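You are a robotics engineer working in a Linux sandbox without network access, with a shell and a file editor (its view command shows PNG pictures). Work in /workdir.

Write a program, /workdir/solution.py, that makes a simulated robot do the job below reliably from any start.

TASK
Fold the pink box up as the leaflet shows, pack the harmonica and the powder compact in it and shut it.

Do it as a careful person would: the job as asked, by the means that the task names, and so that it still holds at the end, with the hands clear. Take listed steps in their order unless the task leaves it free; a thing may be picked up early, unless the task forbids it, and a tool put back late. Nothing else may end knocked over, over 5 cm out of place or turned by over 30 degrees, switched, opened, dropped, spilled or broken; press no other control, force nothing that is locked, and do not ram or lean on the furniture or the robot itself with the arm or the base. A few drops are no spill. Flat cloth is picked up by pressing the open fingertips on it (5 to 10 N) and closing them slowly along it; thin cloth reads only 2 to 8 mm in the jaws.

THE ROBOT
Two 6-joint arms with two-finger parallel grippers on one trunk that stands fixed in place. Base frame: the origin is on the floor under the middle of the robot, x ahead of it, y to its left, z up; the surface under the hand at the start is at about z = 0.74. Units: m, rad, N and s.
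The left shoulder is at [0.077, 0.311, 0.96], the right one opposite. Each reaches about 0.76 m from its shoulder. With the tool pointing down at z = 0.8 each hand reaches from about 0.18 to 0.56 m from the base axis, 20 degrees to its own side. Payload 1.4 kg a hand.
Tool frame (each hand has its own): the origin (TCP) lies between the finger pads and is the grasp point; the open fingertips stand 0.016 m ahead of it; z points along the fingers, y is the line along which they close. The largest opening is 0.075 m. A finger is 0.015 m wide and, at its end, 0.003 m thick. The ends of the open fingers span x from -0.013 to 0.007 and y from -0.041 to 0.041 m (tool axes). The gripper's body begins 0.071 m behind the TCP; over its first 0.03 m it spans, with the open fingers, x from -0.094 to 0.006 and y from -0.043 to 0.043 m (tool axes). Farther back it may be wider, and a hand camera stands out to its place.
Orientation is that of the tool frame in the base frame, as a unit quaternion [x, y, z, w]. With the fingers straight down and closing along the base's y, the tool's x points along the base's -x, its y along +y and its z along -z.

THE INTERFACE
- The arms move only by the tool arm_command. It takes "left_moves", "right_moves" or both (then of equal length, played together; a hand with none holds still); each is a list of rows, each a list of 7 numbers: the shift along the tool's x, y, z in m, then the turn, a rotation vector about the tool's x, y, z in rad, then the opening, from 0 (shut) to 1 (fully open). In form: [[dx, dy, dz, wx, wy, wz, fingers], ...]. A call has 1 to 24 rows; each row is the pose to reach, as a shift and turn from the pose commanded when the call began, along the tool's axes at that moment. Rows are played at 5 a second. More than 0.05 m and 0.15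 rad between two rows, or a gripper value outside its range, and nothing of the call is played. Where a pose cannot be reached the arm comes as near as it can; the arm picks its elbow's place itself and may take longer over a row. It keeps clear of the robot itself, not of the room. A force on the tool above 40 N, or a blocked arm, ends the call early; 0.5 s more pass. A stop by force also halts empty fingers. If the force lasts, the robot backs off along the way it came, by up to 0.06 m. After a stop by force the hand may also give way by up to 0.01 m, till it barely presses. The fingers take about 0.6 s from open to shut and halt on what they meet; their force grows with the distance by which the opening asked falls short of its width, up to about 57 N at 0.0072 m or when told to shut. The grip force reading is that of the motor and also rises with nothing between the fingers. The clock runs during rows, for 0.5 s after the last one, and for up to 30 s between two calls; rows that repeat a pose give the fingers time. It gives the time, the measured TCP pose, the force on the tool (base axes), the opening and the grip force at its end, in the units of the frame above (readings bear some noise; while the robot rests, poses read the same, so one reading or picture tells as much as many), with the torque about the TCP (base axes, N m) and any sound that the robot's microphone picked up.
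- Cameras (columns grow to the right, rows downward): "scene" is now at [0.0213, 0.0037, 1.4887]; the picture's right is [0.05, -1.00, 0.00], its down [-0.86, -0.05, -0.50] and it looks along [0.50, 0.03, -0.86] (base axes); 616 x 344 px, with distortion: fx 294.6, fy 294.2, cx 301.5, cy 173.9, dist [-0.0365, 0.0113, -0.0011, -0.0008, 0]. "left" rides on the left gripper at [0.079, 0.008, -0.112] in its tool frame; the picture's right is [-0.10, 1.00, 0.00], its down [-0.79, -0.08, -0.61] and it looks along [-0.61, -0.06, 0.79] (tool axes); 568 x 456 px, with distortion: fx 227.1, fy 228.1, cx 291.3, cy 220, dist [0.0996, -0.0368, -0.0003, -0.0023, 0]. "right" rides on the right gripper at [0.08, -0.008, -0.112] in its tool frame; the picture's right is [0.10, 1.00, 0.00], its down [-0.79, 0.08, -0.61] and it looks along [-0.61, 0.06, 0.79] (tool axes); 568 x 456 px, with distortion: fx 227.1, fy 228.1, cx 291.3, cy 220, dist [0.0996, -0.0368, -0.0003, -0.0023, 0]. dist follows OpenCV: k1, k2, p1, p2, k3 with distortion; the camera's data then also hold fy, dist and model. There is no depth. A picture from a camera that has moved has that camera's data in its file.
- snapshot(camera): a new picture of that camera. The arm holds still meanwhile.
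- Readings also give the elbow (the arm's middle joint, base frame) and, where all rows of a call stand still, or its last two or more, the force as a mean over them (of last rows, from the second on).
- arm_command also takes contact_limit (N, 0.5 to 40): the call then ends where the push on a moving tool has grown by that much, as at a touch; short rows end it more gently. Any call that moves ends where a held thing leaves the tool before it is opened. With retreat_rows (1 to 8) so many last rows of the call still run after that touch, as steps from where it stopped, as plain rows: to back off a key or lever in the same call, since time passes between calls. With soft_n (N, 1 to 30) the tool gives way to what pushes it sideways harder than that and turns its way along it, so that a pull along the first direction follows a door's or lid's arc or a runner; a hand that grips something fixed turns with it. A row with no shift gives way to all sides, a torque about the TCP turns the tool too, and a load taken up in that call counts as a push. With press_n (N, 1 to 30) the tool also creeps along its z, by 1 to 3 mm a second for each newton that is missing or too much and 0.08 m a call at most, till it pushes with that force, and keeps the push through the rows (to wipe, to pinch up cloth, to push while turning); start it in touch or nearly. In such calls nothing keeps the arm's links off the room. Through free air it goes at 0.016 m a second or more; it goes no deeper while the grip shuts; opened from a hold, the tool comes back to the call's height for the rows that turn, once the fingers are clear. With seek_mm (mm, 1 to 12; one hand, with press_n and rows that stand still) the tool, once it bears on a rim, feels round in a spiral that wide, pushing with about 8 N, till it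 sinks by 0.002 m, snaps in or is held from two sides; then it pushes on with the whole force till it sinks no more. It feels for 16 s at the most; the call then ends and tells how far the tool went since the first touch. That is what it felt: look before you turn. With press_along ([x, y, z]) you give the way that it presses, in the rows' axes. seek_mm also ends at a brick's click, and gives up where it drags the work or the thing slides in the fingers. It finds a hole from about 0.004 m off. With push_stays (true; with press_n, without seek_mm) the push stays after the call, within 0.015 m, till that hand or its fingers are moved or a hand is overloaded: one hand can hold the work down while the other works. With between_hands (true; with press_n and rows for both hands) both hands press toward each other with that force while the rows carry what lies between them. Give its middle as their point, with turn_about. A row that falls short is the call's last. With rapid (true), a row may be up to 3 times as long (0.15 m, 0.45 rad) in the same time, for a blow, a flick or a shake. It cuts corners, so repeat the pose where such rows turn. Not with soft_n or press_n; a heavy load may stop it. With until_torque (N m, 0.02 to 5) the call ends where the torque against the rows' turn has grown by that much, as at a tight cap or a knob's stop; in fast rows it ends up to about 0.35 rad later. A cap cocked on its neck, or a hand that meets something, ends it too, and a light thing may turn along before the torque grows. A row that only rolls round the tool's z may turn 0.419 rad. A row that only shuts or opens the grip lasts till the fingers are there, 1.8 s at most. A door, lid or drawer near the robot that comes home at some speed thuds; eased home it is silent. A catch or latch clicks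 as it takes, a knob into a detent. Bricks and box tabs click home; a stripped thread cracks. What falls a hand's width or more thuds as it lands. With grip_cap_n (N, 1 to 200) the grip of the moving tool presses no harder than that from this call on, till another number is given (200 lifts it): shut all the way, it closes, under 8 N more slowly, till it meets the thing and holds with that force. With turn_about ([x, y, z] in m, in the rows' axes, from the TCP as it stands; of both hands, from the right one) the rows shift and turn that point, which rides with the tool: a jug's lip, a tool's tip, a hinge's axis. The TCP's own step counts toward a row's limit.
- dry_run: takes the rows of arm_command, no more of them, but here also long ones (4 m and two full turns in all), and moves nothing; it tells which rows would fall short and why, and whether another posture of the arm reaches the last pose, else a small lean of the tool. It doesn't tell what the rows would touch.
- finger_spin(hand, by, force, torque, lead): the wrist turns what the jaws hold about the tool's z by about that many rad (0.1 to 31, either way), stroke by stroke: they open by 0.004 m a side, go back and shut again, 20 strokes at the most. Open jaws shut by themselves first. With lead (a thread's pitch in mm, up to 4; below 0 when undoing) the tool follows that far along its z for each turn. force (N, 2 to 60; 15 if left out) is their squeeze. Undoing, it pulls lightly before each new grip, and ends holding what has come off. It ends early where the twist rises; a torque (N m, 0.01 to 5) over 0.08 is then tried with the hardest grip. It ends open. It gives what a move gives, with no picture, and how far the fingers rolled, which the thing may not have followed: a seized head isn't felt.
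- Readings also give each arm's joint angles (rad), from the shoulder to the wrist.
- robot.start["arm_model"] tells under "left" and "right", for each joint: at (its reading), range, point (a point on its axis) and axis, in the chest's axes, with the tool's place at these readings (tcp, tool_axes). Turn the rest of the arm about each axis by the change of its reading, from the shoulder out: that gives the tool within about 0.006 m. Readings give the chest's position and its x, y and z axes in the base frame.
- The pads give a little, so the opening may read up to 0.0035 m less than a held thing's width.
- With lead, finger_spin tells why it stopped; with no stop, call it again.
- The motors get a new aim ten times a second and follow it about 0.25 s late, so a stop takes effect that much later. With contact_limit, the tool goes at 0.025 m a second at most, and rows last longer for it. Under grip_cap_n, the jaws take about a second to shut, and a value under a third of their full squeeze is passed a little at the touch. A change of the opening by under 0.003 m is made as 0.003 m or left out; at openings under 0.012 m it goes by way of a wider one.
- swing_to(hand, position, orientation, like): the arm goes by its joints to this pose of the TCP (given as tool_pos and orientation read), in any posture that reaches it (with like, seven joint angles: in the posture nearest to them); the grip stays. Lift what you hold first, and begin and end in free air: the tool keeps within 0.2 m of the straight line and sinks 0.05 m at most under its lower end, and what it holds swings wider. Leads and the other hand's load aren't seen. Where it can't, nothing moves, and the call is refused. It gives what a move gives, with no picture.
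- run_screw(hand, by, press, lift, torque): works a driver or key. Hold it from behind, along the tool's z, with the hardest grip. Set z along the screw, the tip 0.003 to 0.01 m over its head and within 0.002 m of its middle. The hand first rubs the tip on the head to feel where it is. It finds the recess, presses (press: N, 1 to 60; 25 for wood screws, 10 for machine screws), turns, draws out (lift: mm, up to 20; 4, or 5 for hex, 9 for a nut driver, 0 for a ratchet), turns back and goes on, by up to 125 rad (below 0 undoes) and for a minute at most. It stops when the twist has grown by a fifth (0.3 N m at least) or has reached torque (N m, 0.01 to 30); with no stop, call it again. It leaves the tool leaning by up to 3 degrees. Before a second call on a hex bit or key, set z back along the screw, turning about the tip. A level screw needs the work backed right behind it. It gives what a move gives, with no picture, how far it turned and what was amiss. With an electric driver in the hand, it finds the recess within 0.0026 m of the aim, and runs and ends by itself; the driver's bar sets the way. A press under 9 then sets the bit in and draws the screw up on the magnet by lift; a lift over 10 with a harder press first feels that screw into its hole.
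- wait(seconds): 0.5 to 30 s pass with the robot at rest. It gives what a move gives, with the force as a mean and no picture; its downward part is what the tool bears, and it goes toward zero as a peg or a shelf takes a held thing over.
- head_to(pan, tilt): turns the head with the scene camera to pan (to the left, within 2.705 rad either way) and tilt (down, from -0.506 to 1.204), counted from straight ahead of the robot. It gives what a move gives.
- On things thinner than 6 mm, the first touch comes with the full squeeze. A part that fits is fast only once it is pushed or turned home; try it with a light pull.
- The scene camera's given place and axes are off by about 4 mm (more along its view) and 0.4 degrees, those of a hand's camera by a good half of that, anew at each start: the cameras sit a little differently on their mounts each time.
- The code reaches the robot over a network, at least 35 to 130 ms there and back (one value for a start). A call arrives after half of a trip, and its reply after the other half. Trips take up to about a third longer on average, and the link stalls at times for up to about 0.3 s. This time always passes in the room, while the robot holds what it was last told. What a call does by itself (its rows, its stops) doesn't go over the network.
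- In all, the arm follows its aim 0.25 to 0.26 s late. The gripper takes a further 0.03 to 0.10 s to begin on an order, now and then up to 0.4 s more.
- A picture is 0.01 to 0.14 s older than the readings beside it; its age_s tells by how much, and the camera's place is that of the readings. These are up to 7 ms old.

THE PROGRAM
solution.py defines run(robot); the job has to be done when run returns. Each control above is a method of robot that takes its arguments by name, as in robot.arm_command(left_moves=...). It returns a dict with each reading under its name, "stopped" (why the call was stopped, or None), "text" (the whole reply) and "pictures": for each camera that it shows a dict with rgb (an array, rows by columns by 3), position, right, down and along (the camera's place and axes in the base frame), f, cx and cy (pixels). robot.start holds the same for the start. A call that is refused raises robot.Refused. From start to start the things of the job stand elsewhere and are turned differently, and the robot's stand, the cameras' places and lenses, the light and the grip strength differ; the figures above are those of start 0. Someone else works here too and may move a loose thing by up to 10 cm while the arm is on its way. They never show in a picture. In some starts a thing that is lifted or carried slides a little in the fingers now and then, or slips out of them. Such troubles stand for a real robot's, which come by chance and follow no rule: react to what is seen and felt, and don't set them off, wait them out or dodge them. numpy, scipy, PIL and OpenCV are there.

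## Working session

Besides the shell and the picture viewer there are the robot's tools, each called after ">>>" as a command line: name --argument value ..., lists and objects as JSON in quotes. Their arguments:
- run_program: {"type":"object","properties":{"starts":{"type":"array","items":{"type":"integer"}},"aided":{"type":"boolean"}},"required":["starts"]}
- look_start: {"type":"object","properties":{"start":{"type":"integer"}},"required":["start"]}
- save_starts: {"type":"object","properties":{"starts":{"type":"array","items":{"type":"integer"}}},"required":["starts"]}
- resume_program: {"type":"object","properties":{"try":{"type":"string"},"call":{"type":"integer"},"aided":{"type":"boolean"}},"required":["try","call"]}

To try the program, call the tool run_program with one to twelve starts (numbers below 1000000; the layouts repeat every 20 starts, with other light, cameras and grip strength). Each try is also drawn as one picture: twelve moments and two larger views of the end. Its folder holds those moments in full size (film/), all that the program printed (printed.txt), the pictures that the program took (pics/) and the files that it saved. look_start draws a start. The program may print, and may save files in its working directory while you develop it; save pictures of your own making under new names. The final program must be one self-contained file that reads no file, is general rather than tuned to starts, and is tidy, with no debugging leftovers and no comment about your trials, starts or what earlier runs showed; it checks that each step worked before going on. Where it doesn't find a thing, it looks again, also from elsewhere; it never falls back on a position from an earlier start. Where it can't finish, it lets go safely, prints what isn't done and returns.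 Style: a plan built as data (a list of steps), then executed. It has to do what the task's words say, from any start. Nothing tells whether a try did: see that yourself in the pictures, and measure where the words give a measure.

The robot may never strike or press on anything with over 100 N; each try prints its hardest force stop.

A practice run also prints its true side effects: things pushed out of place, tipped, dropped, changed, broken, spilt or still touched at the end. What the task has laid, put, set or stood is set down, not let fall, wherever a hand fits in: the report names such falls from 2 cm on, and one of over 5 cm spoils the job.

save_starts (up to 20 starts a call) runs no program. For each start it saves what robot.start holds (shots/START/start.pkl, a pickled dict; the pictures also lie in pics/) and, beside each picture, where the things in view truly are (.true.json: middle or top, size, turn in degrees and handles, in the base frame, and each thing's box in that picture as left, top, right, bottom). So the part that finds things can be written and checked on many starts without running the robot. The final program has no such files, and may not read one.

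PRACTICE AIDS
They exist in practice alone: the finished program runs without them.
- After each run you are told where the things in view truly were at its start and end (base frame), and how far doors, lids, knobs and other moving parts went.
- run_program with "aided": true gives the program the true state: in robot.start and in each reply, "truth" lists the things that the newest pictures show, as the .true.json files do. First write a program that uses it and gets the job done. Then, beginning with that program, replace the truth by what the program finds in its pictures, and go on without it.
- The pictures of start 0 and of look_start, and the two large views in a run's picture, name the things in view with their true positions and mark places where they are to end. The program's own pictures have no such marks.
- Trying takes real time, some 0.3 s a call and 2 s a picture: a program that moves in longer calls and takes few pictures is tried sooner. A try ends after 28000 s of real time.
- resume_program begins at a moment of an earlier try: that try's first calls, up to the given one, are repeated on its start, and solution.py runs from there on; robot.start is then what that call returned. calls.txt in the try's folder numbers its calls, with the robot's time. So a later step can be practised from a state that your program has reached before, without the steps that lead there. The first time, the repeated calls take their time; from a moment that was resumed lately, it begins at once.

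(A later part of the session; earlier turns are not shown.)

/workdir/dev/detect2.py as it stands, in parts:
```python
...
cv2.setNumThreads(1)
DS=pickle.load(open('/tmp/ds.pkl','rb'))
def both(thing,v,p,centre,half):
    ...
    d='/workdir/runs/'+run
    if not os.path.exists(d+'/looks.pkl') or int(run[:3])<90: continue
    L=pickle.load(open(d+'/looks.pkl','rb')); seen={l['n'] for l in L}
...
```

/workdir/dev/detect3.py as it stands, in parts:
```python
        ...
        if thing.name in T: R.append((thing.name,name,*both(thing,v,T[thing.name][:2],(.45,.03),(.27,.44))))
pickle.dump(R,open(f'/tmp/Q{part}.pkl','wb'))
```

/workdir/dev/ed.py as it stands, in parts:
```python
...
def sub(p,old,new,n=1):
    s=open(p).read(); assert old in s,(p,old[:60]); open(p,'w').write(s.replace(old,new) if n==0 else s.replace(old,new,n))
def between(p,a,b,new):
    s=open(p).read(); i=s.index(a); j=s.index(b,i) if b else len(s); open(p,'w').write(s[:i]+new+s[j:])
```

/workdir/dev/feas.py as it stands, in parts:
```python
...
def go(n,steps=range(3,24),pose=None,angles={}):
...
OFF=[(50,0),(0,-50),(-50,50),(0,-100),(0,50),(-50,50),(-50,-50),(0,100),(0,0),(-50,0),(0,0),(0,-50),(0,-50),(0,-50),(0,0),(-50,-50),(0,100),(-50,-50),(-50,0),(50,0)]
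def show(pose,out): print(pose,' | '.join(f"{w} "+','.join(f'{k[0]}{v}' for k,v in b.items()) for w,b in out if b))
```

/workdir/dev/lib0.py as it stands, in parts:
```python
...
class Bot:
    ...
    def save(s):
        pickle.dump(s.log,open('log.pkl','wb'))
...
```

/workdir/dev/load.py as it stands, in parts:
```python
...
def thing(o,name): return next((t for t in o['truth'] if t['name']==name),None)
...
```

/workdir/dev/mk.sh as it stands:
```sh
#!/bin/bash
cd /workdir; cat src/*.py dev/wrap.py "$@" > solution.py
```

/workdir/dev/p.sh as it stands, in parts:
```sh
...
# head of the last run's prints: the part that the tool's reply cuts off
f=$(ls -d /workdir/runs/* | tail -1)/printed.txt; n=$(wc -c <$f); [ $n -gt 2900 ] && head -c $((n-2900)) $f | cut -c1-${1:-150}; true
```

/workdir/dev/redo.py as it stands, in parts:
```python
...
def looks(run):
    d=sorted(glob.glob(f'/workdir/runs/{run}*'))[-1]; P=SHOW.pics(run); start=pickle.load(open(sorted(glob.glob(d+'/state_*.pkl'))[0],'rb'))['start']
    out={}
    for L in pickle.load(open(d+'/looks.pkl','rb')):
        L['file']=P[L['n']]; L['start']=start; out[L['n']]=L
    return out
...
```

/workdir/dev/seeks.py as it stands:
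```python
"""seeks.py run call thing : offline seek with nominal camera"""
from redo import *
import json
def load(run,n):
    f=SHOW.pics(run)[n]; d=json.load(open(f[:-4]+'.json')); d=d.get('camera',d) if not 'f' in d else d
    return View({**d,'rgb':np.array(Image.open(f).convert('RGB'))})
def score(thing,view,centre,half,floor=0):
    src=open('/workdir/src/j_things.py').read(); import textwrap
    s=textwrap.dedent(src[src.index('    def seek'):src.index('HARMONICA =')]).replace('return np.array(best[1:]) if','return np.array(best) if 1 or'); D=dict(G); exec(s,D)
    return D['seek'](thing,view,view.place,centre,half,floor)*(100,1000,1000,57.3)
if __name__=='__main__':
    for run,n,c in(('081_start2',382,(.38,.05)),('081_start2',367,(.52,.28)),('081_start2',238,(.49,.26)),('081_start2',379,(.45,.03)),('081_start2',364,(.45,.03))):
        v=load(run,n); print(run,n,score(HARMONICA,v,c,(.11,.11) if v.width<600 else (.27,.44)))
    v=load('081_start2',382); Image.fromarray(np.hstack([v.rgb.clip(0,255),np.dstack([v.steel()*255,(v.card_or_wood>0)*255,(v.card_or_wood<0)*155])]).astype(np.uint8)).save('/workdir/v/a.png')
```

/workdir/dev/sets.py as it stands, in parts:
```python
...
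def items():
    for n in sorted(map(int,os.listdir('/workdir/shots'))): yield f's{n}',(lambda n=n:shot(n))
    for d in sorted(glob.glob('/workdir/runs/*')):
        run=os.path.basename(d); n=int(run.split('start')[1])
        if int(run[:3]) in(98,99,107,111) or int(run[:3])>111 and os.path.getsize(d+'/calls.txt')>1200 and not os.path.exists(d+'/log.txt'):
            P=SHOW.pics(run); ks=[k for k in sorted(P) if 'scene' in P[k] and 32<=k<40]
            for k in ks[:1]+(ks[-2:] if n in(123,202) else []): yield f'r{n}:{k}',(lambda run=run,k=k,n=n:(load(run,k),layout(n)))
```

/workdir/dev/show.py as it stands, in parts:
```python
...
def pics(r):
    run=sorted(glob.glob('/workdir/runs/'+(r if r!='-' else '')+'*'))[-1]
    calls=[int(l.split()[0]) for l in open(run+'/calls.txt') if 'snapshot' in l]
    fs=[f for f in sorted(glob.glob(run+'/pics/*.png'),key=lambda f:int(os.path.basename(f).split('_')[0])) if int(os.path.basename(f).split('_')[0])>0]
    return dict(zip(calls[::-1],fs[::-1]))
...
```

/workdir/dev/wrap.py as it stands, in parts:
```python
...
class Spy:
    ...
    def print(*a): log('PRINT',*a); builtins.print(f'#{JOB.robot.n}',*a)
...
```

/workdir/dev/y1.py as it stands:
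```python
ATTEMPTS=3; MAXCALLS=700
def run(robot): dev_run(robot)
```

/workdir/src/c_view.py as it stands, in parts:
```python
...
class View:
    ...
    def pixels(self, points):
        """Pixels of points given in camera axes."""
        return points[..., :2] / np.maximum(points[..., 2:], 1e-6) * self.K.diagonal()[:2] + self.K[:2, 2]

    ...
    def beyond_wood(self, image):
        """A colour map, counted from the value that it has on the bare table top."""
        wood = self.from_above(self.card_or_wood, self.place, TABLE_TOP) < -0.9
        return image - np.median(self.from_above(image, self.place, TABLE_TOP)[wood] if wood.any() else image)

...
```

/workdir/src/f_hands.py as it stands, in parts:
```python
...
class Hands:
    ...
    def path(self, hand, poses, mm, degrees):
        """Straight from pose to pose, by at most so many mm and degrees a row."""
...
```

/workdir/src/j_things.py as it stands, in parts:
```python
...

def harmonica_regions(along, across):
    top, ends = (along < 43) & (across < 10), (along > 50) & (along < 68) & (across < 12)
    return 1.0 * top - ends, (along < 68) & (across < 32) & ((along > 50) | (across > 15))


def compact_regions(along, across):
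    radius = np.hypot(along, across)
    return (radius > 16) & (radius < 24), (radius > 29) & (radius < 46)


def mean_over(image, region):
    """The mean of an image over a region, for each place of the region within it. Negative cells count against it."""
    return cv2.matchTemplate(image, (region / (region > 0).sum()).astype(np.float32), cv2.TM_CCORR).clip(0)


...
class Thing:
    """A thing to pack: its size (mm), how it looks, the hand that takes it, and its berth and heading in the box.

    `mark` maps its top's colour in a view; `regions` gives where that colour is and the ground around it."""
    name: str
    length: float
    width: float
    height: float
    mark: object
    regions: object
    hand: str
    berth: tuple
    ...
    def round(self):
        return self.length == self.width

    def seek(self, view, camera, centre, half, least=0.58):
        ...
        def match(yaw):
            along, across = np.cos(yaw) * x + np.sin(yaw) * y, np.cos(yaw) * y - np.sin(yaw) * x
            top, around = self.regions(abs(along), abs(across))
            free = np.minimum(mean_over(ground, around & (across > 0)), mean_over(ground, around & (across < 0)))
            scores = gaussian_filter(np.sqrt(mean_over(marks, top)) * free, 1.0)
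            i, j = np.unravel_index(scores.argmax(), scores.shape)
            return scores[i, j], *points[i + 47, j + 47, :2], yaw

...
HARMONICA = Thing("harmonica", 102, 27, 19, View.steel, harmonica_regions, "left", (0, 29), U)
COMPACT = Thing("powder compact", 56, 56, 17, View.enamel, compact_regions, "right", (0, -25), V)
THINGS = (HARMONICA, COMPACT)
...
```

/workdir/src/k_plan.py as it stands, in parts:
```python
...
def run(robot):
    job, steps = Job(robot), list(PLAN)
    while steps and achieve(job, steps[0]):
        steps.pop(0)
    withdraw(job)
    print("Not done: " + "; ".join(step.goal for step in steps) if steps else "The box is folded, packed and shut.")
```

```bash
cd /workdir; cat dev/mock.py | head -80; grep -n "clutter" dev/wrap.py | head; dev/mk.sh dev/y1.py; cd dev; OMP_NUM_THREADS=1 python - <<'EOF'
from feas import *
import feas
feas.VERB=True; feas.LIM['clutter']=45
G['MAXCALLS']=1e9
for n in (7,16):
    print('layout',n); out=go(n,range(3,17)); print(G['JOB'].work_place)
EOF
```

```text
import sys,pickle,json,numpy as np,os
from scipy.spatial.transform import Rotation as Rot
sys.path.insert(0,'/workdir/dev')
class Refused(Exception): pass
class Mock:
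    Refused=Refused
    def __init__(s,n,G):
        s.G=G; s.start=pickle.load(open(f'/workdir/shots/{n}/start.pkl','rb'))
        s.start['truth']=json.load(open(f'/workdir/shots/{n}/pics/000_scene.true.json'))['things']
        s.o={k:v for k,v in s.start.items() if k not in('pictures','arm_model')}; s.o['stopped']=None; s.o['text']=''; s.n=0; s.rows=0
    def arm_command(s,left_moves=None,right_moves=None,**k):
        s.n+=1; H=s.G['JOB'].hands
        for h,m in(('left',left_moves),('right',right_moves)):
            if not m: continue
            s.rows+=len(m); assert len(m)<=24; a=np.zeros(7); a[[0,1,3,4,5,6]]=H.goal[h]; s.o[h+'_joint angles']=list(a); s.o[h+'_finger_gap']=H.opening[h]/1000; s.o[h+"_grip_force"]=10
        return dict(s.o)
    def swing_to(s,**k): s.n+=1; return dict(s.o)
    def wait(s,seconds): s.n+=1; return dict(s.o)
    def head_to(s,pan,tilt): s.n+=1; return dict(s.o)
    def snapshot(s,camera): s.n+=1; return dict(pictures={camera:None},truth=s.start['truth'],text='',stopped=None)
if __name__=='__main__':
    os.makedirs('/tmp/mock',exist_ok=True); os.chdir('/tmp/mock'); import types; M=types.ModuleType('sol'); sys.modules['sol']=M; G=M.__dict__; G['MOCK']=True; exec(compile(open('/workdir/solution.py').read(),'/workdir/solution.py','exec'),G)
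    for n in sys.argv[1:]: r=Mock(int(n),G); G['run'](r); print('start',n,'calls',r.n,'rows',r.rows)
72:def gap_clutter(b,P):
82:        for k,f in(('clutter',lambda:gap_clutter(bt,p+hand_points(g)@R.T/1000)),('arms',lambda:gap_arms(bc,o)*1000),('Arms',lambda:gap_arms(bc,oc)*1000),('stand',lambda:gap_stand(bc)*1000),('table',lambda:min((hand_points(g)@R.T)[:,2].min()+(p[2]-TABLE)*1000+8,(bt[0][-7:,2]-bt[1][-7:]-TABLE).min()*1000)),('limit',lambda:min((c-arm.low).min(),(arm.high-c).min())*573)):
84:            if v<WORST.get(k,999)-.5: P=H.pose(hand,q=q); WHY[k]=f"{hand[0]} at{np.round(P.at)} z{np.round(P.axes[:,2]*100)} g{g:.0f} "+(f"box{CULPRIT[0]} {hand_points(g)[CULPRIT[1]] if CULPRIT[1]>=0 else CULPRIT[1]} {CULPRIT[2]}" if k=='clutter' else f'ball {BALL}' if k=='stand' else f'{PAIR[:2]} '+' '.join(str(np.round(H.belief.box()[0].T@(c-H.belief.box()[1])*1000)) for c in PAIR[2:]) if k in('arms','Arms') else '')
99:    def clutter_map(job):
layout 7
     5 clutter 14 r at[ -10. -170.    5.] z[ -0.  41. -91.] g0 box1 [-94. -43. -55.] [ 491. -151.   53.]
     5 stand -7 l at[-110.   40.    1.] z[   5.   -0. -100.] g75 ball (11, array([165.,  96., 783.]))
     7 clutter 14 r at[ -10. -170.    3.] z[  0.  41. -91.] g0 box1 [-94. -43. -55.] [ 491. -151.   50.]
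     8 clutter 20 r at[ -20. -170.   -0.] z[  -0.    5. -100.] g75 box1 -9 [ 476. -147.   64.]
     9 clutter 41 r at[ -20. -171.   46.] z[  -0.    5. -100.] g116 box1 [-55. -61. -30.] [ 442. -155.   89.]
     10 miss -12 
     10 6 12 r [ -89. -110.  128.] [0.06, 0.19, -0.98] [0.57, 0.16, 2.11, 0.75, 1.36, 2.03]
     13 clutter -11 r at[ -38. -195.   14.] z[ -0.  67. -74.] g40 box1 [-94. -43. -55.] [ 469. -191.   38.]
     14 clutter -7 r at[ -38. -195.   33.] z[ -0.  71. -71.] g50 box1 -9 [ 465. -192.   47.]
     14 arms 12 r at[-38. -63.  12.] z[  -0.   -0. -100.] g32 (18, 15) [ 66. -20. 190.] [ 64.   5. 152.]
[ 0.4  0.  -0.1]
layout 16
     4 clutter 29 r at[ -41. -119.    3.] z[ -3.  41. -91.] g0 box1 [-94. -43. -55.] [ 431. -154.   50.]
     5 clutter 14 r at[ -10. -170.    5.] z[ -0.  41. -91.] g0 box1 [-94. -43. -55.] [ 491. -151.   53.]
     5 stand -7 l at[-110.   40.    1.] z[   5.   -0. -100.] g75 ball (11, array([165.,  96., 783.]))
     7 clutter 14 r at[ -10. -170.    3.] z[  0.  41. -91.] g0 box1 [-94. -43. -55.] [ 491. -151.   50.]
     8 clutter 20 r at[ -20. -170.   -0.] z[  -0.    5. -100.] g75 box1 -9 [ 476. -147.   64.]
     9 clutter 41 r at[ -20. -171.   46.] z[  -0.    5. -100.] g116 box1 [-55. -61. -30.] [ 442. -155.   89.]
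     10 miss -12 
     10 6 12 r [ -89. -110.  128.] [0.06, 0.19, -0.98] [0.57, 0.16, 2.11, 0.75, 1.36, 2.03]
     13 clutter -11 r at[ -38. -195.   14.] z[ -0.  67. -74.] g40 box1 [-94. -43. -55.] [ 469. -191.   38.]
     14 clutter -7 r at[ -38. -195.   33.] z[ -0.  71. -71.] g50 box1 -9 [ 465. -192.   47.]
     14 arms 12 r at[-38. -63.  12.] z[  -0.   -0. -100.] g32 (18, 15) [ 66. -20. 190.] [ 64.   5. 152.]
[ 0.4  0.  -0.1]
```

```bash
cd /workdir; sed -n 60,110p dev/wrap.py | cut -c1-260; cd dev; cat > /tmp/wp.py <<'EOF'
import sys; sys.path.insert(0,'/workdir/dev')
from feas import *
import feas
feas.LIM['clutter']=16; feas.LIM['stand']=-4
G['MAXCALLS']=1e9
for a in sys.argv[2:]:
    p=tuple(map(float,a.split(','))); show(p,go(int(sys.argv[1]),range(5,16),pose=p))
EOF
export OMP_NUM_THREADS=1; time (python /tmp/wp.py 7 370,52,13 370,70,13 370,52,5 360,60,8 & python /tmp/wp.py 7 370,70,6 360,70,10 375,80,8 365,60,0; wait)
```

```text
Belief.see=see
def logged(owner,name,fmt=lambda r:r):
    f=getattr(owner,name) if owner else globals()[name]
    def g(*a,**k): r=f(*a,**k); log('   ',name,fmt(r)); return r
    setattr(owner,name,g) if owner else globals().__setitem__(name,g)
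_mm=lambda r:None if r is None else r*(1000,1000,57.3)
logged(None,'best_grasp',lambda g:(round(np.degrees(np.arctan2(g.heading[1],g.heading[0]))),g.pitch,g.roll)); logged(Thing,'seek',_mm); logged(None,'free_spot',_mm); logged(None,'middle_of_table',lambda r:round(r*1000)); logged(Belief,'likeliest_fold'); logged
def hand_points(g):
    P=[(x,s*(g/2+t),z) for s in(-1,1) for z in(8,0,-15,-30,-42) for x in(6,np.interp(-z,[-16,15,30,42],[-6,-35,-55,-94])) for t in(0,3+(16-z)*.364*(x>0))]
    return np.array(P+[(x,y,z) for x in(6,-94) for y in(-43,43) for z in(-55,-100)]+[(x,y,z) for x in(62,100) for y in(-21,21) for z in(-100,-130)],float)
WORST={}; WHY={}; OFFSET=np.zeros(3)
CLUTTER=np.array([[458,676,335,625,78],[458,676,-555,-265,52],[500,640,-520,-300,80],[220,450,407,600,44],[300,370,480,540,60],[220,436,-550,-320,32],[270,400,-490,-385,60],[680,800,-440,470,40],[705,800,-440,470,100],[740,800,-440,470,170],[780,900,-440,470,3
def gap_clutter(b,P):
    C=(np.vstack([b[0],P])-(0,0,TABLE))*1000-OFFSET; r=np.r_[b[1]*1000,np.zeros(len(P))]
    d=np.maximum(CLUTTER[:,None,[0,2,4]]*(1,1,-9)-C,C-CLUTTER[:,None,[1,3,4]])
    D=np.linalg.norm(np.maximum(d,0),axis=2)+np.minimum(d.max(2),0)-r; k,i=np.unravel_index(D.argmin(),D.shape); global CULPRIT; CULPRIT=(k,i-len(b[1]),np.round(C[i]+OFFSET)); return D.min()
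def check(H,hand,path):
    def bl(h,q,g,f=NO_FLAW): return balls(lambda q:H.arms[h].pose(q,f)[::-1],q,g/75)
    def led(h,q,load): lead=load/STIFFNESS; return q+lead*.1/max(.1,np.linalg.norm(H.arms[h].pose(q+lead)[1]-H.arms[h].pose(q)[1]))
    oh=OTHER[hand]; o=bl(oh,H.goal[oh],H.opening[oh]); oc=bl(oh,led(oh,H.goal[oh],H.load[oh]),H.opening[oh])
    for q,load,g in path:
        b=bl(hand,q,g); c=led(hand,q,load); bc=bl(hand,c,g); bt=bl(hand,q,g,H.belief.flaw(hand)); R,p=H.arms[hand].pose(q,H.belief.flaw(hand)); arm=H.arms[hand]
        for k,f in(('clutter',lambda:gap_clutter(bt,p+hand_points(g)@R.T/1000)),('arms',lambda:gap_arms(bc,o)*1000),('Arms',lambda:gap_arms(bc,oc)*1000),('stand',lambda:gap_stand(bc)*1000),('table',lambda:min((hand_points(g)@R.T)[:,2].min()+(p[2]-TABLE)*1000+8
            v=f()
            if v<WORST.get(k,999)-.5: P=H.pose(hand,q=q); WHY[k]=f"{hand[0]} at{np.round(P.at)} z{np.round(P.axes[:,2]*100)} g{g:.0f} "+(f"box{CULPRIT[0]} {hand_points(g)[CULPRIT[1]] if CULPRIT[1]>=0 else CULPRIT[1]} {CULPRIT[2]}" if k=='clutter' else f'ball {
            WORST[k]=min(WORST.get(k,999),round(v))
if MOCK:
    _play=Hands.play
    def play(self,paths,**k): [check(self,h,p) for h,p in paths.items()]; return _play(self,paths,**k)
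    Hands.play=play
    _solve=Hands.solve
    def solve(self,hand,pose,seed=None):
        r=_solve(self,hand,pose,seed); k='miss' if pose.at[2]<95 else 'high'; WORST[k]=min(WORST.get(k,999),-round(r[2])); return r
    Hands.solve=solve
    Hands.gap=lambda s,h:s.reading[h+"_finger_gap"]*1000+9
    Job.snap=lambda s,c:setattr(s,'sight',(c,None,None)); Job.viewpoint=lambda s:None
    Belief.see=lambda *a:True; Belief.see_fingertips=lambda *a:None; Belief.evidence=lambda *a:1.0; Belief.likeliest_fold=lambda *a:0
    holds=lambda *a:True; print=lambda *a:None; _n=[0]
    def is_packed(*a): _n[0]+=1; return _n[0]%2==0
    def clutter_map(job):
        P=MAP_POINTS*1000-OFFSET; return np.any([(P[...,0]>c[0])&(P[...,0]<c[1])&(P[...,1]>c[2])&(P[...,1]<c[3]) for c in CLUTTER],0).astype(np.uint8)
    PLACES={}
    def seek(s,*a): return PLACES[s.name]
    Thing.seek=seek
    def make_room(job,place,drift): job.work_place=(place+(0.038+OFFSET[1]/1000)*np.array(drift))*(1,1,np.pi/180)
    Hands.clicks=property(lambda s:2,lambda s,v:None)
    def search(self,view): t=true_state(JOB.robot.truth)[0]; self.mean[:3]=[*t['centre'][:2],np.radians(t['yaw'])]; return True
    Belief.search_box=search
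def save_state(job,i):
    H=job.hands
    pickle.dump(dict(i=i,start=job.first,mean=job.belief.mean,cov=job.belief.cov,H={k:getattr(H,k) for k in('aim','goal','load','way','trim','opening','reading','clicks')},hold=next((k for k,v in globals().items() if v is job.hold and v is not None),None),
(370.0, 70.0, 6.0) 5 c7,s-8,m-4 | 7 c7 | 8 c15 | 10 h-19,m-19 | 13 c4 | 14 c4,a9
(360.0, 70.0, 10.0) 5 c15,s-16 | 7 c15 | 10 m-12 | 13 c-5 | 14 c-3,a12
(375.0, 80.0, 8.0) 5 m-4 | 9 m-5 | 10 h-16,m-16 | 13 c-11 | 14 c-7,a10
(365.0, 60.0, 0.0) 5 c9,s-12,m-7 | 7 c9 | 10 h-31,m-31 | 13 c7 | 14 c12,a5
(370.0, 52.0, 13.0) 5 c4,s-5 | 7 c3 | 8 c8 | 13 c-17 | 14 c-7
(370.0, 70.0, 13.0) 5 s-6 | 10 m-4 | 13 c-17 | 14 c-7
(370.0, 52.0, 5.0) 5 c-3,s-8,m-7 | 7 c-7 | 8 c10 | 10 h-17,m-17 | 13 c0 | 14 c7,a10
(360.0, 60.0, 8.0) 5 c1,s-16 | 7 c1 | 8 c11 | 10 h-14,m-14 | 13 c4 | 14 c4,a11
real	0m26.627s
user	0m51.323s
sys	0m0.208s
```

```bash
cd /workdir/dev; cat > /tmp/wp2.py <<'EOF'
import sys; sys.path.insert(0,'/workdir/dev')
from feas import *
import feas
feas.LIM['clutter']=14; feas.LIM['stand']=-4
G['MAXCALLS']=1e9
for n in sys.argv[1:]: show((n,OFF[int(n)]),go(int(n),range(3,24)))
EOF
export OMP_NUM_THREADS=1; time (python /tmp/wp2.py 0 1 2 3 4 5 6 7 8 9 > /tmp/a.txt & python /tmp/wp2.py 10 11 12 13 14 15 16 17 18 19 > /tmp/b.txt; wait); cat /tmp/a.txt /tmp/b.txt
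```

```text
('0', (50, 0)) 21 h-49,m-38 | 22 h-106,m-102
('1', (0, -50)) 21 h-27,m-15 | 22 h-96,m-92
('2', (-50, 50)) 5 s-5 | 13 c1 | 14 c1 | 21 h-21,c-16,m-5 | 22 h-105,m-102
('3', (0, -100)) 14 m-5 | 17 m-6 | 21 h-34,m-24 | 22 h-95,m-93
('4', (0, 50)) 5 s-5 | 13 c1 | 14 c5 | 21 h-40,m-37 | 22 h-107,m-104
('5', (-50, 50)) 5 s-5 | 13 c1 | 14 c1 | 21 h-17,c-13
('6', (-50, -50)) 22 h-84,m-83
('7', (0, 100)) 5 s-7 | 10 m-12 | 13 c-11 | 14 c-7,a12 | 21 h-22,m-11 | 22 h-109,m-105
('8', (0, 0)) 21 h-90,m-88 | 22 h-95,m-94
('9', (-50, 0)) 11 c12 | 13 c4 | 14 c7
('10', (0, 0)) 21 h-102,m-100 | 22 h-103,m-100
('11', (0, -50)) 21 h-32,m-21 | 22 h-95,m-92
('12', (0, -50)) 21 h-46,m-39 | 22 h-99,m-96
('13', (0, -50)) 21 h-79,c10,m-76 | 22 h-31,m-24
('14', (0, 0)) 22 h-103,m-99
('15', (-50, -50)) 21 h-70,c2,m-67 | 22 h-89,m-87
('16', (0, 100)) 5 s-7 | 10 m-12 | 13 c-11 | 14 c-7,a12 | 21 h-29,m-18 | 22 h-114,m-110
('17', (-50, -50)) 21 h-48,c11,m-33 | 22 h-91,m-88
('18', (-50, 0)) 11 c12 | 13 c4 | 14 c7 | 21 h-40,c2,m-35 | 22 c8
('19', (50, 0)) 21 h-44,m-34 | 22 h-99,m-95
real	2m36.356s
user	4m48.804s
sys	0m0.471s
```

```bash
cd /workdir; cat > dev/nudge.py <<'EOF'
"""nudge.py RUNPREFIX... : difference of the first and last head pictures with parked arms"""
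import sys,glob,os,json; sys.path.insert(0,'/workdir/dev')
from PIL import Image,ImageDraw
import show,numpy as np,cv2
runs=sum((sorted(glob.glob(f'/workdir/runs/{a}*')) for a in sys.argv[1:]),[]); T=[]
for d in runs:
    S=[(k,f) for k,f in sorted(show.pics(os.path.basename(d)).items()) if 'scene' in f and k>=32]
    al=lambda f:np.array((lambda j:j.get('camera',j) if 'along' not in j else j)(json.load(open(f[:-4]+'.json')))['along'])
    a=S[0][1]; b=[f for k,f in S if np.linalg.norm(al(f)-al(a))<.01][-1]
    A,B=[cv2.GaussianBlur(np.array(Image.open(f).convert('RGB')).astype(np.float32),(0,0),.8) for f in(a,b)]
    D=np.abs(A-B).max(2); im=(A*.45); im[D>22]=(255,255,0)
    im=Image.fromarray(im.astype(np.uint8)).crop((110,40,500,250)).resize((260,140),Image.LANCZOS); ImageDraw.Draw(im).text((2,2),d.split('start')[1],fill=(0,255,255)); T.append(im)
c=6; W=Image.new('RGB',(260*c,140*((len(T)+c-1)//c)))
for i,im in enumerate(T): W.paste(im,(260*(i%c),140*(i//c)))
W.save('/workdir/v/a.png')
EOF
python dev/nudge.py 107 111 117
```

```text
(no output)
```

View /workdir/v/a.png

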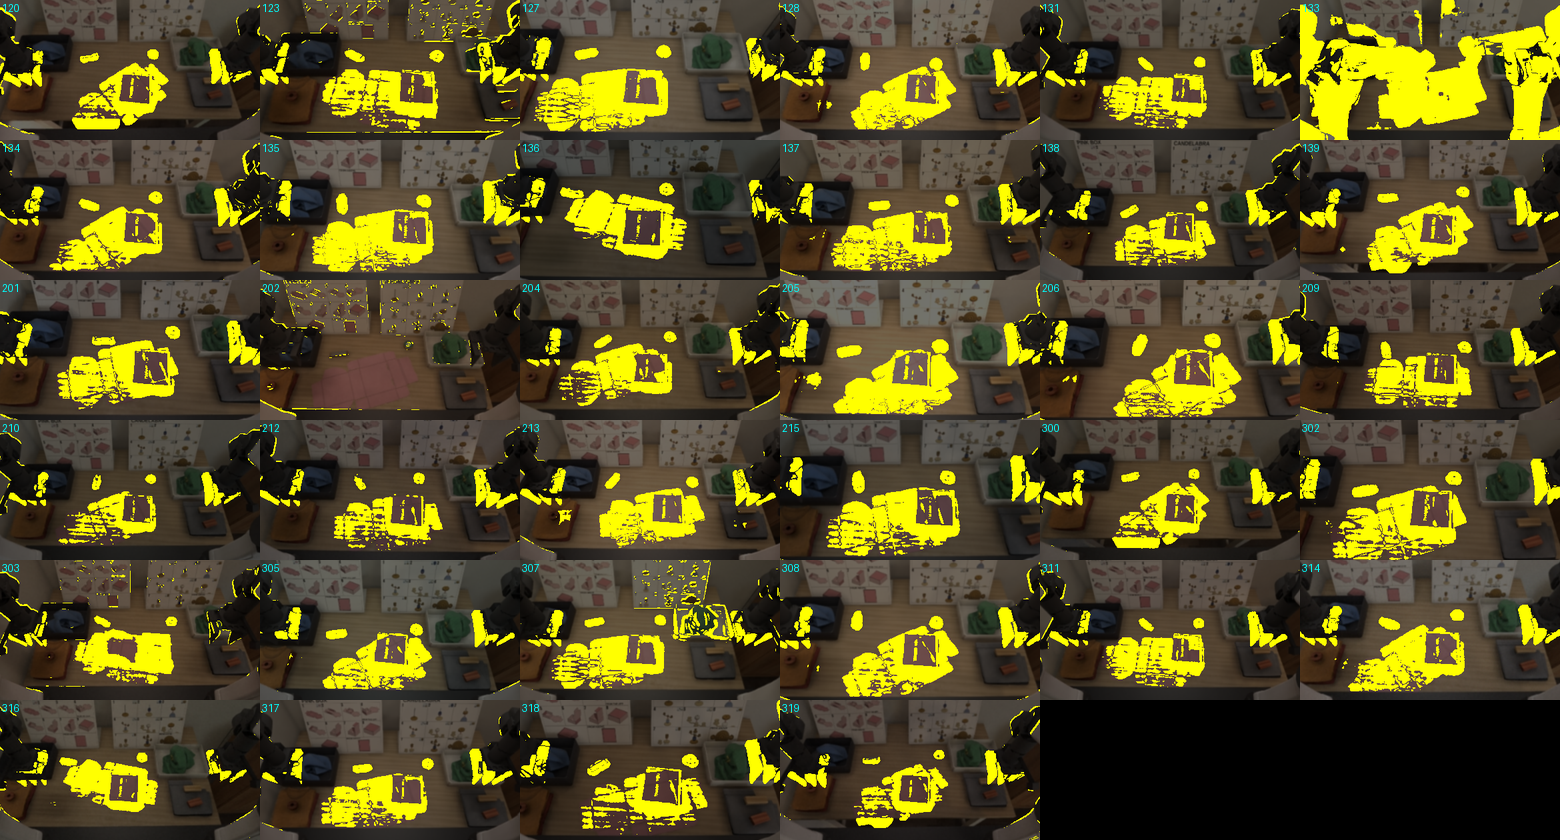

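```bash
cd /workdir; cat src/b_box.py; cat src/i_lid.py; cat dev/ed.py
```

```text
# ---------------------------------------------------------------- the box
# Box axes, in mm: u across the box, v from the front wall to the lid, w up.

CARD = 3.0


def mirrored(half):
    return half + [(-u, v) for u, v in reversed(half)]


def rect(u0, u1, v0, v1):
    return [(u0, v0), (u1, v0), (u1, v1), (u0, v1)]


def build_panels():
    """name -> (parent, a point on the crease, direction away from it, convex pieces)."""
    panels = {
        "base": (None, (0, 0), (0, 0), [rect(-81.5, 81.5, -76.5, 76.8)]),
        "front": ("base", (0, -76.5), (0, -1), [rect(-82.7, 82.7, -135.5, -76.5)]),
        "rim": ("front", (0, -135.5), (0, -1), [rect(-79, 79, -142.5, -135.5)]),
        "inner": ("rim", (0, -142.5), (0, -1), [mirrored([(76, -200), (79, -142.5)]),
                                                rect(28, 61, -203, -199), rect(-61, -28, -203, -199)]),
        "back": ("base", (0, 76.8), (0, 1), [rect(-81, 81, 76.8, 136.5)]),
        "lid": ("back", (0, 136.5), (0, 1), [rect(-77, 77, 136.5, 279)]),
        "flap": ("lid", (0, 279), (0, 1), [mirrored([(72.5, 279), (60.5, 330)])]),
    }
    for s, tag in ((1, "+"), (-1, "-")):
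        def flip(points):
            return [[(s * u, v) for u, v in points]]
        panels["side" + tag] = ("base", (s * 81.5, 0), (s, 0), flip(rect(81.5, 140.4, -72.8, 75)))
        panels["front ear" + tag] = ("side" + tag, (s * 110, -72.8), (0, -1), flip(
            [(84.3, -72.8), (138.5, -72.8), (138.5, -112), (128, -132.8), (84.3, -132.8)]))
        panels["back ear" + tag] = ("side" + tag, (s * 110, 75), (0, 1), flip(
            [(84.3, 75), (138.5, 75), (138.5, 113.5), (128, 134.3), (84.3, 134.3)]))
        panels["wing" + tag] = ("lid", (s * 77, 210), (s, 0), flip(
            [(77, 143.5), (87, 145.3), (96, 151), (104, 159.5), (112, 170), (128, 200.5), (128, 253), (77, 272.5)]))
    return panels


PANELS = build_panels()
CREASES = [name for name in PANELS if name != "base"]
# Dark gaps in the flat card, each with the creases that must lie flat for it to show.
GAPS = [gap for s, tag in ((1, "+"), (-1, "-")) for gap in (
    (rect(s * 26, s * 62.5, -71.7, -66.8), ()),
    (rect(s * 82.5, s * 84.5, -132.8, -73), ("side" + tag, "front")),
    (rect(s * 81, s * 84.3, 75, 134.3), ("side" + tag, "back")))]


def panel_poses(angles):
    """name -> (R, t) that take a point of the flat blank to the folded box, in box axes."""
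    poses = {"base": (np.eye(3), np.zeros(3))}
    for name in CREASES:
        parent, (u, v), (du, dv), _ = PANELS[name]
        hinge = np.array([u, v, CARD / 2])
        fold = turn((dv, -du, 0), np.radians(angles[name]))
        R, t = poses[parent]
        poses[name] = (R @ fold, t + R @ (hinge - fold @ hinge))
    return poses


def edge_samples(step=5.0):
    """Points along all panel edges with their tangents, panel numbers and gap numbers."""
    rows = []
    outlines = [(k, -1, piece, (0, CARD)) for k, name in enumerate(PANELS) for piece in PANELS[name][3]]
    outlines += [(0, g, gap, (CARD,)) for g, (gap, _) in enumerate(GAPS)]
    for panel, gap, points, levels in outlines:
        points = np.array(points, float)
        for a, b in zip(points, np.roll(points, -1, 0)):
            n = int(np.linalg.norm(b - a) / step + 0.2)
            rows += [(*(a + (b - a) * (i + 0.5) / n), w, *unit(b - a), 0, panel, gap)
                     for i in range(n) for w in levels]
    rows = np.array(rows)
    return rows[:, :3], rows[:, 3:6], rows[:, 6].astype(int), rows[:, 7].astype(int)


EDGE_POINT, EDGE_TANGENT, EDGE_PANEL, EDGE_GAP = edge_samples()



# ---------------------------------------------------------------- the lid

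def front_grip(gap=0.0, press=0.0):
    """Astride the double front wall; the push bears on the floor of the box."""
    return Pose((30, -33, 28), frame(-UP, V), gap, (0, 40, TIP), -press * UP)


def hold_front(job, hand):
    """Pinches the double front wall and presses the box onto the table."""
    around = front_grip(gap=50)
    job.hands.travel(hand, around.shifted(120 * UP))
    job.hands.move(hand, around.shifted(60 * UP))
    job.check(hand)
    job.hands.move(hand, around, mm=14)
    job.hands.move(hand, front_grip(), rest=2)
    if not 6 < job.hands.gap(hand) < 13:
        raise Trouble("the jaws missed the front wall")
    if not is_at(job, job.work_place, 12):
        slide_held(job, hand)
    job.hands.move(hand, job.hands.pose(hand, front_grip().point, job.hands.goal[hand]).but(push=-18 * UP))


def slide_held(job, hand):
    """Slides the box to its work place by the wall that a hand holds."""
    grip = job.hands.pose(hand, front_grip().point).but(gap=0)
    job.hands.move(hand, grip, carried(grip, *way_to(job, job.work_place)), mm=10, degrees=2.5, rest=1)
    job.belief.reset(PART["box"], job.work_place, (0.01, 0.01, 0.08))
    if not job.look("scene", 16):
        raise Trouble("the box did not follow the hand")


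def raise_lid(job, hand):
    """Lifts the back wall and the lid by a wing, which turns between the lightly shut jaws."""
    def grip(back, gap=0.0, lift=0.0):
        angles = {**job.belief.angles(), "back": back, "lid": 0.03 * back, "wing-": 97 - 0.15 * back}
        slant = np.radians(1.05 * back)
        pose = on_panel(angles, "wing-", (-115, 205), (np.cos(slant), -np.sin(slant)), 1, gap)
        return pose.but(push=lift * leaning(-V, 165 - back))

    job.hands.travel(hand, grip(0, 40).shifted(80 * UP))
    job.hands.move(hand, grip(0, 40).shifted(35 * UP))
    job.check(hand)
    job.hands.move(hand, grip(0, 40), mm=14)
    job.hands.move(hand, grip(0), rest=4, grip_cap_n=16)
    job.hands.move(hand, *[grip(back, 0, 2.5) for back in range(0, 65, 16)], mm=14, rest=1)
    held = job.hands.gap(hand) > 0.8
    job.hands.move(hand, grip(50, 0, 1), grip(32), mm=14)
    job.hands.move(hand, grip(32, 30), back_off(grip(32, 30), 70), mm=14, grip_cap_n=200)
    if not held:
        raise Trouble("the wing slipped from the jaws")
    job.expect("back", 18, 4)
    job.hands.park(hand)
    job.check("scene")


def on_lid(back, lid, lean, ahead=0.0, down=0.0):
    """The shut fingertips on the lid's outer face, pushing toward the front and down."""
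    R, t = panel_poses({**dict.fromkeys(CREASES, 0), "back": back, "lid": lid})["lid"]
    return Pose(R @ (15, 246, -1.5) + t, frame(leaning(-V, lean), V), 0, push=-ahead * V - down * UP)


def tip_lid(job, hand):
    """Pushes the back wall upright and the lid over, till the wings are about to go in."""
    def at_edge(back, lean, clear=0.0):
        R, t = panel_poses({**dict.fromkeys(CREASES, 0), "back": back})["lid"]
        return Pose(R @ (15, 282 + clear, 0) + t, frame(leaning(-V, lean), V), 0, (0, -10, TIP - 22))

    back = job.angle("back")
    job.hands.travel(hand, at_edge(back, 22, 35).shifted(80 * UP))
    job.hands.move(hand, at_edge(back, 22, 0).shifted(35 * V), at_edge(back, 30), mm=14)
    job.hands.move(hand, at_edge(back + 12, 38), at_edge(45, 48), mm=14)
    job.hands.move(hand, on_lid(60, 3, 55, 0.8, -0.5), on_lid(75, 4, 55, 1.2, -0.3), on_lid(90, 9, 55, 1.6, 0),
                   on_lid(90, 20, 52, 1.8, 0.3), on_lid(90, 28, 50, 1.6, 0.5), mm=14, rest=1)


def brace(lean, gap, height, ahead=1.3):
    """The outer fingertip against the front wall, the inner one clear of it."""
    return Pose((30, -78, height), frame(leaning(V, lean), V), gap, (0, -gap / 2, TIP), ahead * V)


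def lower_lid(job, hand):
    """Lowers the lid while the other hand braces the box and tucks the flap in, and presses it home."""
    hands, helper, braced = job.hands, OTHER[hand], brace(55, 27, 47)
    hands.move(helper, brace(0, 10, 28).but(gap=0))
    hands.move(helper, brace(0, 10, 28), brace(0, 22, 34), brace(10, 27, 45), braced, mm=6, degrees=5)
    halfway = on_lid(90, 50, 48, 1.6, 2)
    hands.move(hand, on_lid(90, 37, 50, 2.1, 1.6), halfway, mm=6, rest=1)
    sag = hands.pose(hand).at - halfway.at
    slid = (hands.pose(helper, braced.point).at - braced.at) * V

    def lowered(lid, lean, ahead, down):
        pose = on_lid(90, lid, lean, ahead, down)
        return pose.but(at=pose.at + slid - sag * UP)

    tuck = Pose(slid + (25, -55, 90), braced.axes, 0, push=1.5 * V)
    hands.move(hand, lowered(56, 47, 1.2, 2.2), mm=6)
    hands.move(helper, back_off(braced, 44), tuck.shifted(-50 * V), mm=10)
    hands.move(hand, lowered(64, 46, 1.1, 2.4), mm=6, rest=1)
    hands.move(helper, tuck, mm=5, rest=1)
    hands.move(hand, lowered(69, 45, 1.3, 2.7), mm=5)
    hands.move(helper, tuck.but(at=tuck.at - (0, 3, 14)), mm=5)
    hands.move(hand, lowered(76, 44, 1.5, 3), mm=5, rest=1)
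    hands.move(helper, tuck.shifted((0, -55, 0)))
    hands.move(hand, lowered(88, 40, 1.5, 4), mm=5, rest=1)
    hands.move(hand, on_lid(90, 90, 40, 2, 12), rest=2)
    hands.move(hand, on_lid(90, 90, 40), on_lid(90, 90, 40).shifted(60 * UP), mm=8)


def shut_lid(job, hand):
    """Shuts the lid, takes the hands away and looks whether it stays shut."""
    tip_lid(job, hand)
    lower_lid(job, hand)
    job.hold = None
    for arm in (OTHER[hand], hand):
        job.hands.park(arm)
    for name, angle, sigma in (("back", 88, 2), ("lid", 88, 8), ("flap", 88, 1)):
        job.expect(name, angle, sigma)
    job.belief.loosen(PART["box"], (0.01, 0.017, 0.07))
    if not (job.look("scene", 16) and job.angle("lid") > 80 and job.shows("lid", 70)):
        for name, angle in (("back", 20), ("lid", 20), ("flap", 70)):
            job.expect(name, angle, 8)
        raise Trouble("the lid does not stay shut")
import os; os.chdir('/workdir')
def sub(p,old,new,n=1):
    s=open(p).read(); assert old in s,(p,old[:60]); open(p,'w').write(s.replace(old,new) if n==0 else s.replace(old,new,n))
def between(p,a,b,new):
    s=open(p).read(); i=s.index(a); j=s.index(b,i) if b else len(s); open(p,'w').write(s[:i]+new+s[j:])
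```

```bash
cd /workdir; python - <<'EOF'
import sys; sys.path.insert(0,'dev')
from ed import *
between('src/j_things.py','def harmonica_regions','def mean_over','''def harmonica_regions(along, across):
    along, off = abs(along), abs(across)
    top, ends = (along < 43) & (off < 10), (along > 50) & (along < 68) & (off < 12)
    around = (along < 68) & (off < 32) & ((along > 50) | (off > 15))
    return 1.0 * top - ends, [around & (across > 0), around & (across < 0)]


def compact_regions(along, across):
    radius = np.hypot(along, across)
    return (radius > 16) & (radius < 24), [(radius > 29) & (radius < 46)]


''')
sub('src/j_things.py','''            top, around = self.regions(abs(along), abs(across))
            free = np.minimum(mean_over(ground, around & (across > 0)), mean_over(ground, around & (across < 0)))
''','''            top, sides = self.regions(along, across)
            free = np.min([mean_over(ground, side) for side in sides], 0)
''')
sub('src/j_things.py',"`regions` gives where that colour is and the ground around it.","`regions` gives where that colour is, and the sides that show the ground.")
EOF
cat > dev/detect4.py <<'EOF'
"""compact: true and best false score for variants of the enamel map"""
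import sys; sys.path.insert(0,'/workdir/dev')
from sets import *
import dataclasses
DS=pickle.load(open('/tmp/ds.pkl','rb'))
def en(scale,off): return lambda v:np.clip(v.beyond_wood(v.teal)/scale-off,0,1)*(v.bright>30)*v.inside
VAR={'.05/.8':en(.05,.8),'.06/1':en(.06,1),'.08/1':en(.08,1),'.06/1.6':en(.06,1.6)}
def both(thing,v,p,centre,half):
    t=score(thing,v,p,(.03,.03))
    px=v.pixels((np.array([*p,.755])-v.place[1])@v.place[0]); r=v.K[0,0]*(thing.length/2000+.012)/np.linalg.norm(np.array([*p,.755])-v.place[1])
    yy,xx=np.mgrid[:v.height,:v.width]; keep=np.hypot(xx-px[0],yy-px[1])>r*1.2
    f=score(dataclasses.replace(thing,mark=lambda v:thing.mark(v)*keep),v,centre,half); return t[0],f[0],np.round(f[1:3]),t[1:3]
J=[]
for run,k,i,h,c in DS:
    if c is not None: J.append(('scene',f'{run[:3]}_{run[9:]}:{k}',lambda run=run,k=k,c=c:(load(run,k),c)))
for name,get in items():
    if name[0]=='r': J.append(('first',name,lambda get=get:(lambda v,T:(v,T['powder compact'][:2]))(*get())))
for d in sorted(glob.glob('/workdir/runs/*')):
    run=os.path.basename(d); P=SHOW.pics(run) if os.path.exists(d+'/calls.txt') else {}
    if run[:3] in('099','107','111','117') and 'packed and shut' in open(d+'/printed.txt').read():
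        ks=sorted(P); last=max(k for k in ks if 'scene' not in P[k]); k=[k for k in ks if k<last and 'scene' in P[k]][-1]
        def get(run=run,k=k):
            v=load(run,k); return v,score(COMPACT,v,(.375,-.07),(.03,.12))[1:3]/1000
        J.append(('inbox',f'{run[:3]}_{run[9:]}:{k}',get))
    if os.path.exists(d+'/looks.pkl') and int(run[:3])>=90:
        L=pickle.load(open(d+'/looks.pkl','rb')); seen={l['n'] for l in L}
        for k,f in P.items():
            if 'right' not in f or k in seen or k<33: continue
            T=[t['centre'][:2] for l in L if k-8<l['n']<k for t in l['truth'] if t['name']==COMPACT.name]
            if T: J.append(('hand',f'{run[:3]}_{run[9:]}:{k}',lambda run=run,k=k,c=T[-1]:(load(run,k),c)))
R=[];part=int(sys.argv[1])
for kind,name,get in J[part::2]:
    v,p=get()
    for key,m in VAR.items(): R.append(((kind,key),name,*both(dataclasses.replace(COMPACT,mark=m),v,p,*((p,(.11,.11)) if kind=='hand' else ((.45,.03),(.27,.44))))))
pickle.dump(R,open(f'/tmp/Q{part}.pkl','wb'))
EOF
cat > /tmp/rep4.py <<'EOF'
import pickle,numpy as np
R=sum((pickle.load(open(f'/tmp/Q{i}.pkl','rb')) for i in(0,1)),[])
for key in sorted({r[0] for r in R}):
    S=[r for r in R if r[0]==key]
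    print(key,len(S),'true',*[f'{r[2]:.0f} {r[1]},' for r in sorted(S,key=lambda r:r[2])[:6]],'med',round(np.median([r[2] for r in S])),'| false',*[f'{r[3]:.0f} {r[1]} {r[4]},' for r in sorted(S,key=lambda r:-r[3])[:3]])
EOF
export OMP_NUM_THREADS=1; time (python dev/detect4.py 0 & python dev/detect4.py 1; wait); python /tmp/rep4.py
```

```text
('first', '.05/.8') 58 true 87 r303:32, 88 r57:32, 88 r43:32, 89 r101:32, 89 r136:32, 89 r53:32, med 92 | false 48 r318:32 [498. 234.], 47 r205:32 [ 720. -384.], 45 r202:38 [ 711. -378.],
('first', '.06/1') 58 true 83 r123:38, 84 r112:32, 85 r319:32, 86 r303:32, 86 r43:32, 86 r210:32, med 89 | false 44 r202:38 [ 623. -347.], 44 r202:36 [ 617. -351.], 43 r202:32 [ 620. -348.],
('first', '.06/1.6') 58 true 57 r319:32, 58 r112:32, 66 r123:38, 69 r55:32, 72 r316:32, 74 r210:32, med 82 | false 43 r202:38 [ 615. -347.], 43 r202:32 [ 614. -351.], 42 r202:36 [ 609. -353.],
('first', '.08/1') 58 true 63 r319:32, 64 r112:32, 69 r123:38, 73 r55:32, 75 r316:32, 75 r210:32, med 83 | false 43 r202:38 [ 617. -347.], 43 r202:32 [ 615. -350.], 43 r202:36 [ 611. -353.],
('hand', '.05/.8') 29 true 11 090_20:217, 13 102_115:415, 22 090_20:215, 29 095_24:299, 41 096_20:231, 50 090_20:219, med 85 | false 40 098_53:425 [ 557. -360.], 39 090_20:219 [ 641. -109.], 38 090_20:217 [ 521. -100.],
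('hand', '.06/1') 29 true 0 102_115:415, 11 090_20:217, 22 090_20:215, 23 095_24:299, 32 096_20:231, 50 090_20:219, med 84 | false 39 098_53:425 [ 558. -360.], 38 090_20:219 [ 641. -109.], 33 108_153:415 [ 554. -360.],
('hand', '.06/1.6') 29 true 0 102_115:415, 10 090_20:217, 13 096_20:231, 14 095_24:299, 20 090_20:215, 48 090_20:219, med 82 | false 38 098_53:425 [ 558. -360.], 35 090_20:219 [ 643. -107.], 33 108_153:415 [ 554. -360.],
('hand', '.08/1') 29 true 0 102_115:415, 10 090_20:217, 17 095_24:299, 20 096_20:231, 21 090_20:215, 48 090_20:219, med 82 | false 38 098_53:425 [ 558. -360.], 36 090_20:219 [ 643. -107.], 33 108_153:415 [ 554. -360.],
('inbox', '.05/.8') 40 true 75 117_303:401, 80 107_123:395, 80 117_307:399, 82 107_136:398, 82 117_319:393, 82 117_316:436, med 88 | false 48 111_205:413 [ 720. -386.], 44 111_206:437 [ 426. -351.], 43 117_318:466 [651. -24.],
('inbox', '.06/1') 40 true 73 117_303:401, 77 117_319:393, 77 107_123:395, 79 117_316:436, 79 117_307:399, 79 107_136:398, med 85 | false 38 111_204:392 [ 683. -350.], 35 099_101:404 [ 486. -351.], 34 107_123:395 [ 492. -395.],
('inbox', '.06/1.6') 40 true 61 099_112:436, 62 117_319:393, 69 107_120:388, 70 117_316:436, 70 117_303:401, 70 107_123:395, med 80 | false 34 111_204:392 [ 683. -348.], 32 099_101:404 [ 486. -351.], 32 099_106:426 [ 431. -411.],
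('inbox', '.08/1') 40 true 65 117_319:393, 65 099_112:436, 70 117_303:401, 71 107_120:388, 71 117_316:436, 72 107_123:395, med 81 | false 35 111_204:392 [ 683. -350.], 33 099_101:404 [ 486. -351.], 32 107_123:395 [ 504. -389.],
('scene', '.05/.8') 117 true 0 079_8:469, 0 083_32:453, 0 081_3:432, 0 081_7:413, 0 083_30:424, 5 081_7:257, med 90 | false 53 083_30:264 [ 464. -288.], 53 083_30:397 [ 465. -288.], 52 083_30:33 [ 467. -288.],
('scene', '.06/1') 117 true 0 079_8:469, 0 083_32:453, 0 081_3:432, 0 081_7:413, 0 083_30:424, 0 081_7:257, med 88 | false 49 083_30:264 [ 468. -290.], 48 083_30:397 [ 468. -290.], 48 083_30:379 [ 468. -291.],
('scene', '.06/1.6') 117 true 0 079_8:469, 0 083_32:453, 0 081_2:256, 0 081_3:252, 0 081_3:432, 0 081_7:257, med 82 | false 42 083_30:379 [ 582. -329.], 42 083_30:397 [ 582. -329.], 42 083_30:424 [ 582. -329.],
('scene', '.08/1') 117 true 0 079_8:469, 0 083_32:453, 0 081_2:256, 0 081_3:252, 0 081_3:432, 0 081_7:413, med 83 | false 42 083_30:379 [ 584. -327.], 42 083_30:424 [ 584. -327.], 42 083_30:397 [ 584. -327.],
real	0m29.038s
user	0m49.727s
sys	0m5.215s
```

```bash
cd /workdir; python - <<'EOF'
import pickle,numpy as np
R=sum((pickle.load(open(f'/tmp/Q{i}.pkl','rb')) for i in(0,1)),[])
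for key in (('scene','.05/.8'),('scene','.06/1'),('hand','.05/.8'),('hand','.06/1')):
    print(key,*[f'{r[2]:.0f} {r[1]},' for r in sorted([r for r in R if r[0]==key],key=lambda r:r[2])[:(16 if key[0]=='scene' else 10)]])
EOF
python dev/show.py 090_start20 217 215 219 102_start115/415 095_start24/299 096_start20/231
```

```text
('scene', '.05/.8') 0 079_8:469, 0 083_32:453, 0 081_3:432, 0 081_7:413, 0 083_30:424, 5 081_7:257, 9 081_2:256, 9 081_3:252, 25 079_8:307, 44 083_30:264, 52 083_32:286, 74 083_30:397, 82 098_43:407, 82 108_133:446, 84 098_53:439, 85 108_123:394,
('scene', '.06/1') 0 079_8:469, 0 083_32:453, 0 081_3:432, 0 081_7:413, 0 083_30:424, 0 081_7:257, 1 081_3:252, 5 081_2:256, 21 079_8:307, 42 083_30:264, 49 083_32:286, 70 083_30:397, 79 108_133:446, 80 098_43:407, 82 108_123:394, 82 081_3:405,
('hand', '.05/.8') 11 090_20:217, 13 102_115:415, 22 090_20:215, 29 095_24:299, 41 096_20:231, 50 090_20:219, 69 100_100:394, 78 100_100:405, 85 100_100:409, 85 108_133:432,
('hand', '.06/1') 0 102_115:415, 11 090_20:217, 22 090_20:215, 23 095_24:299, 32 096_20:231, 50 090_20:219, 67 100_100:394, 76 100_100:405, 83 108_133:432, 83 098_47:412,
```

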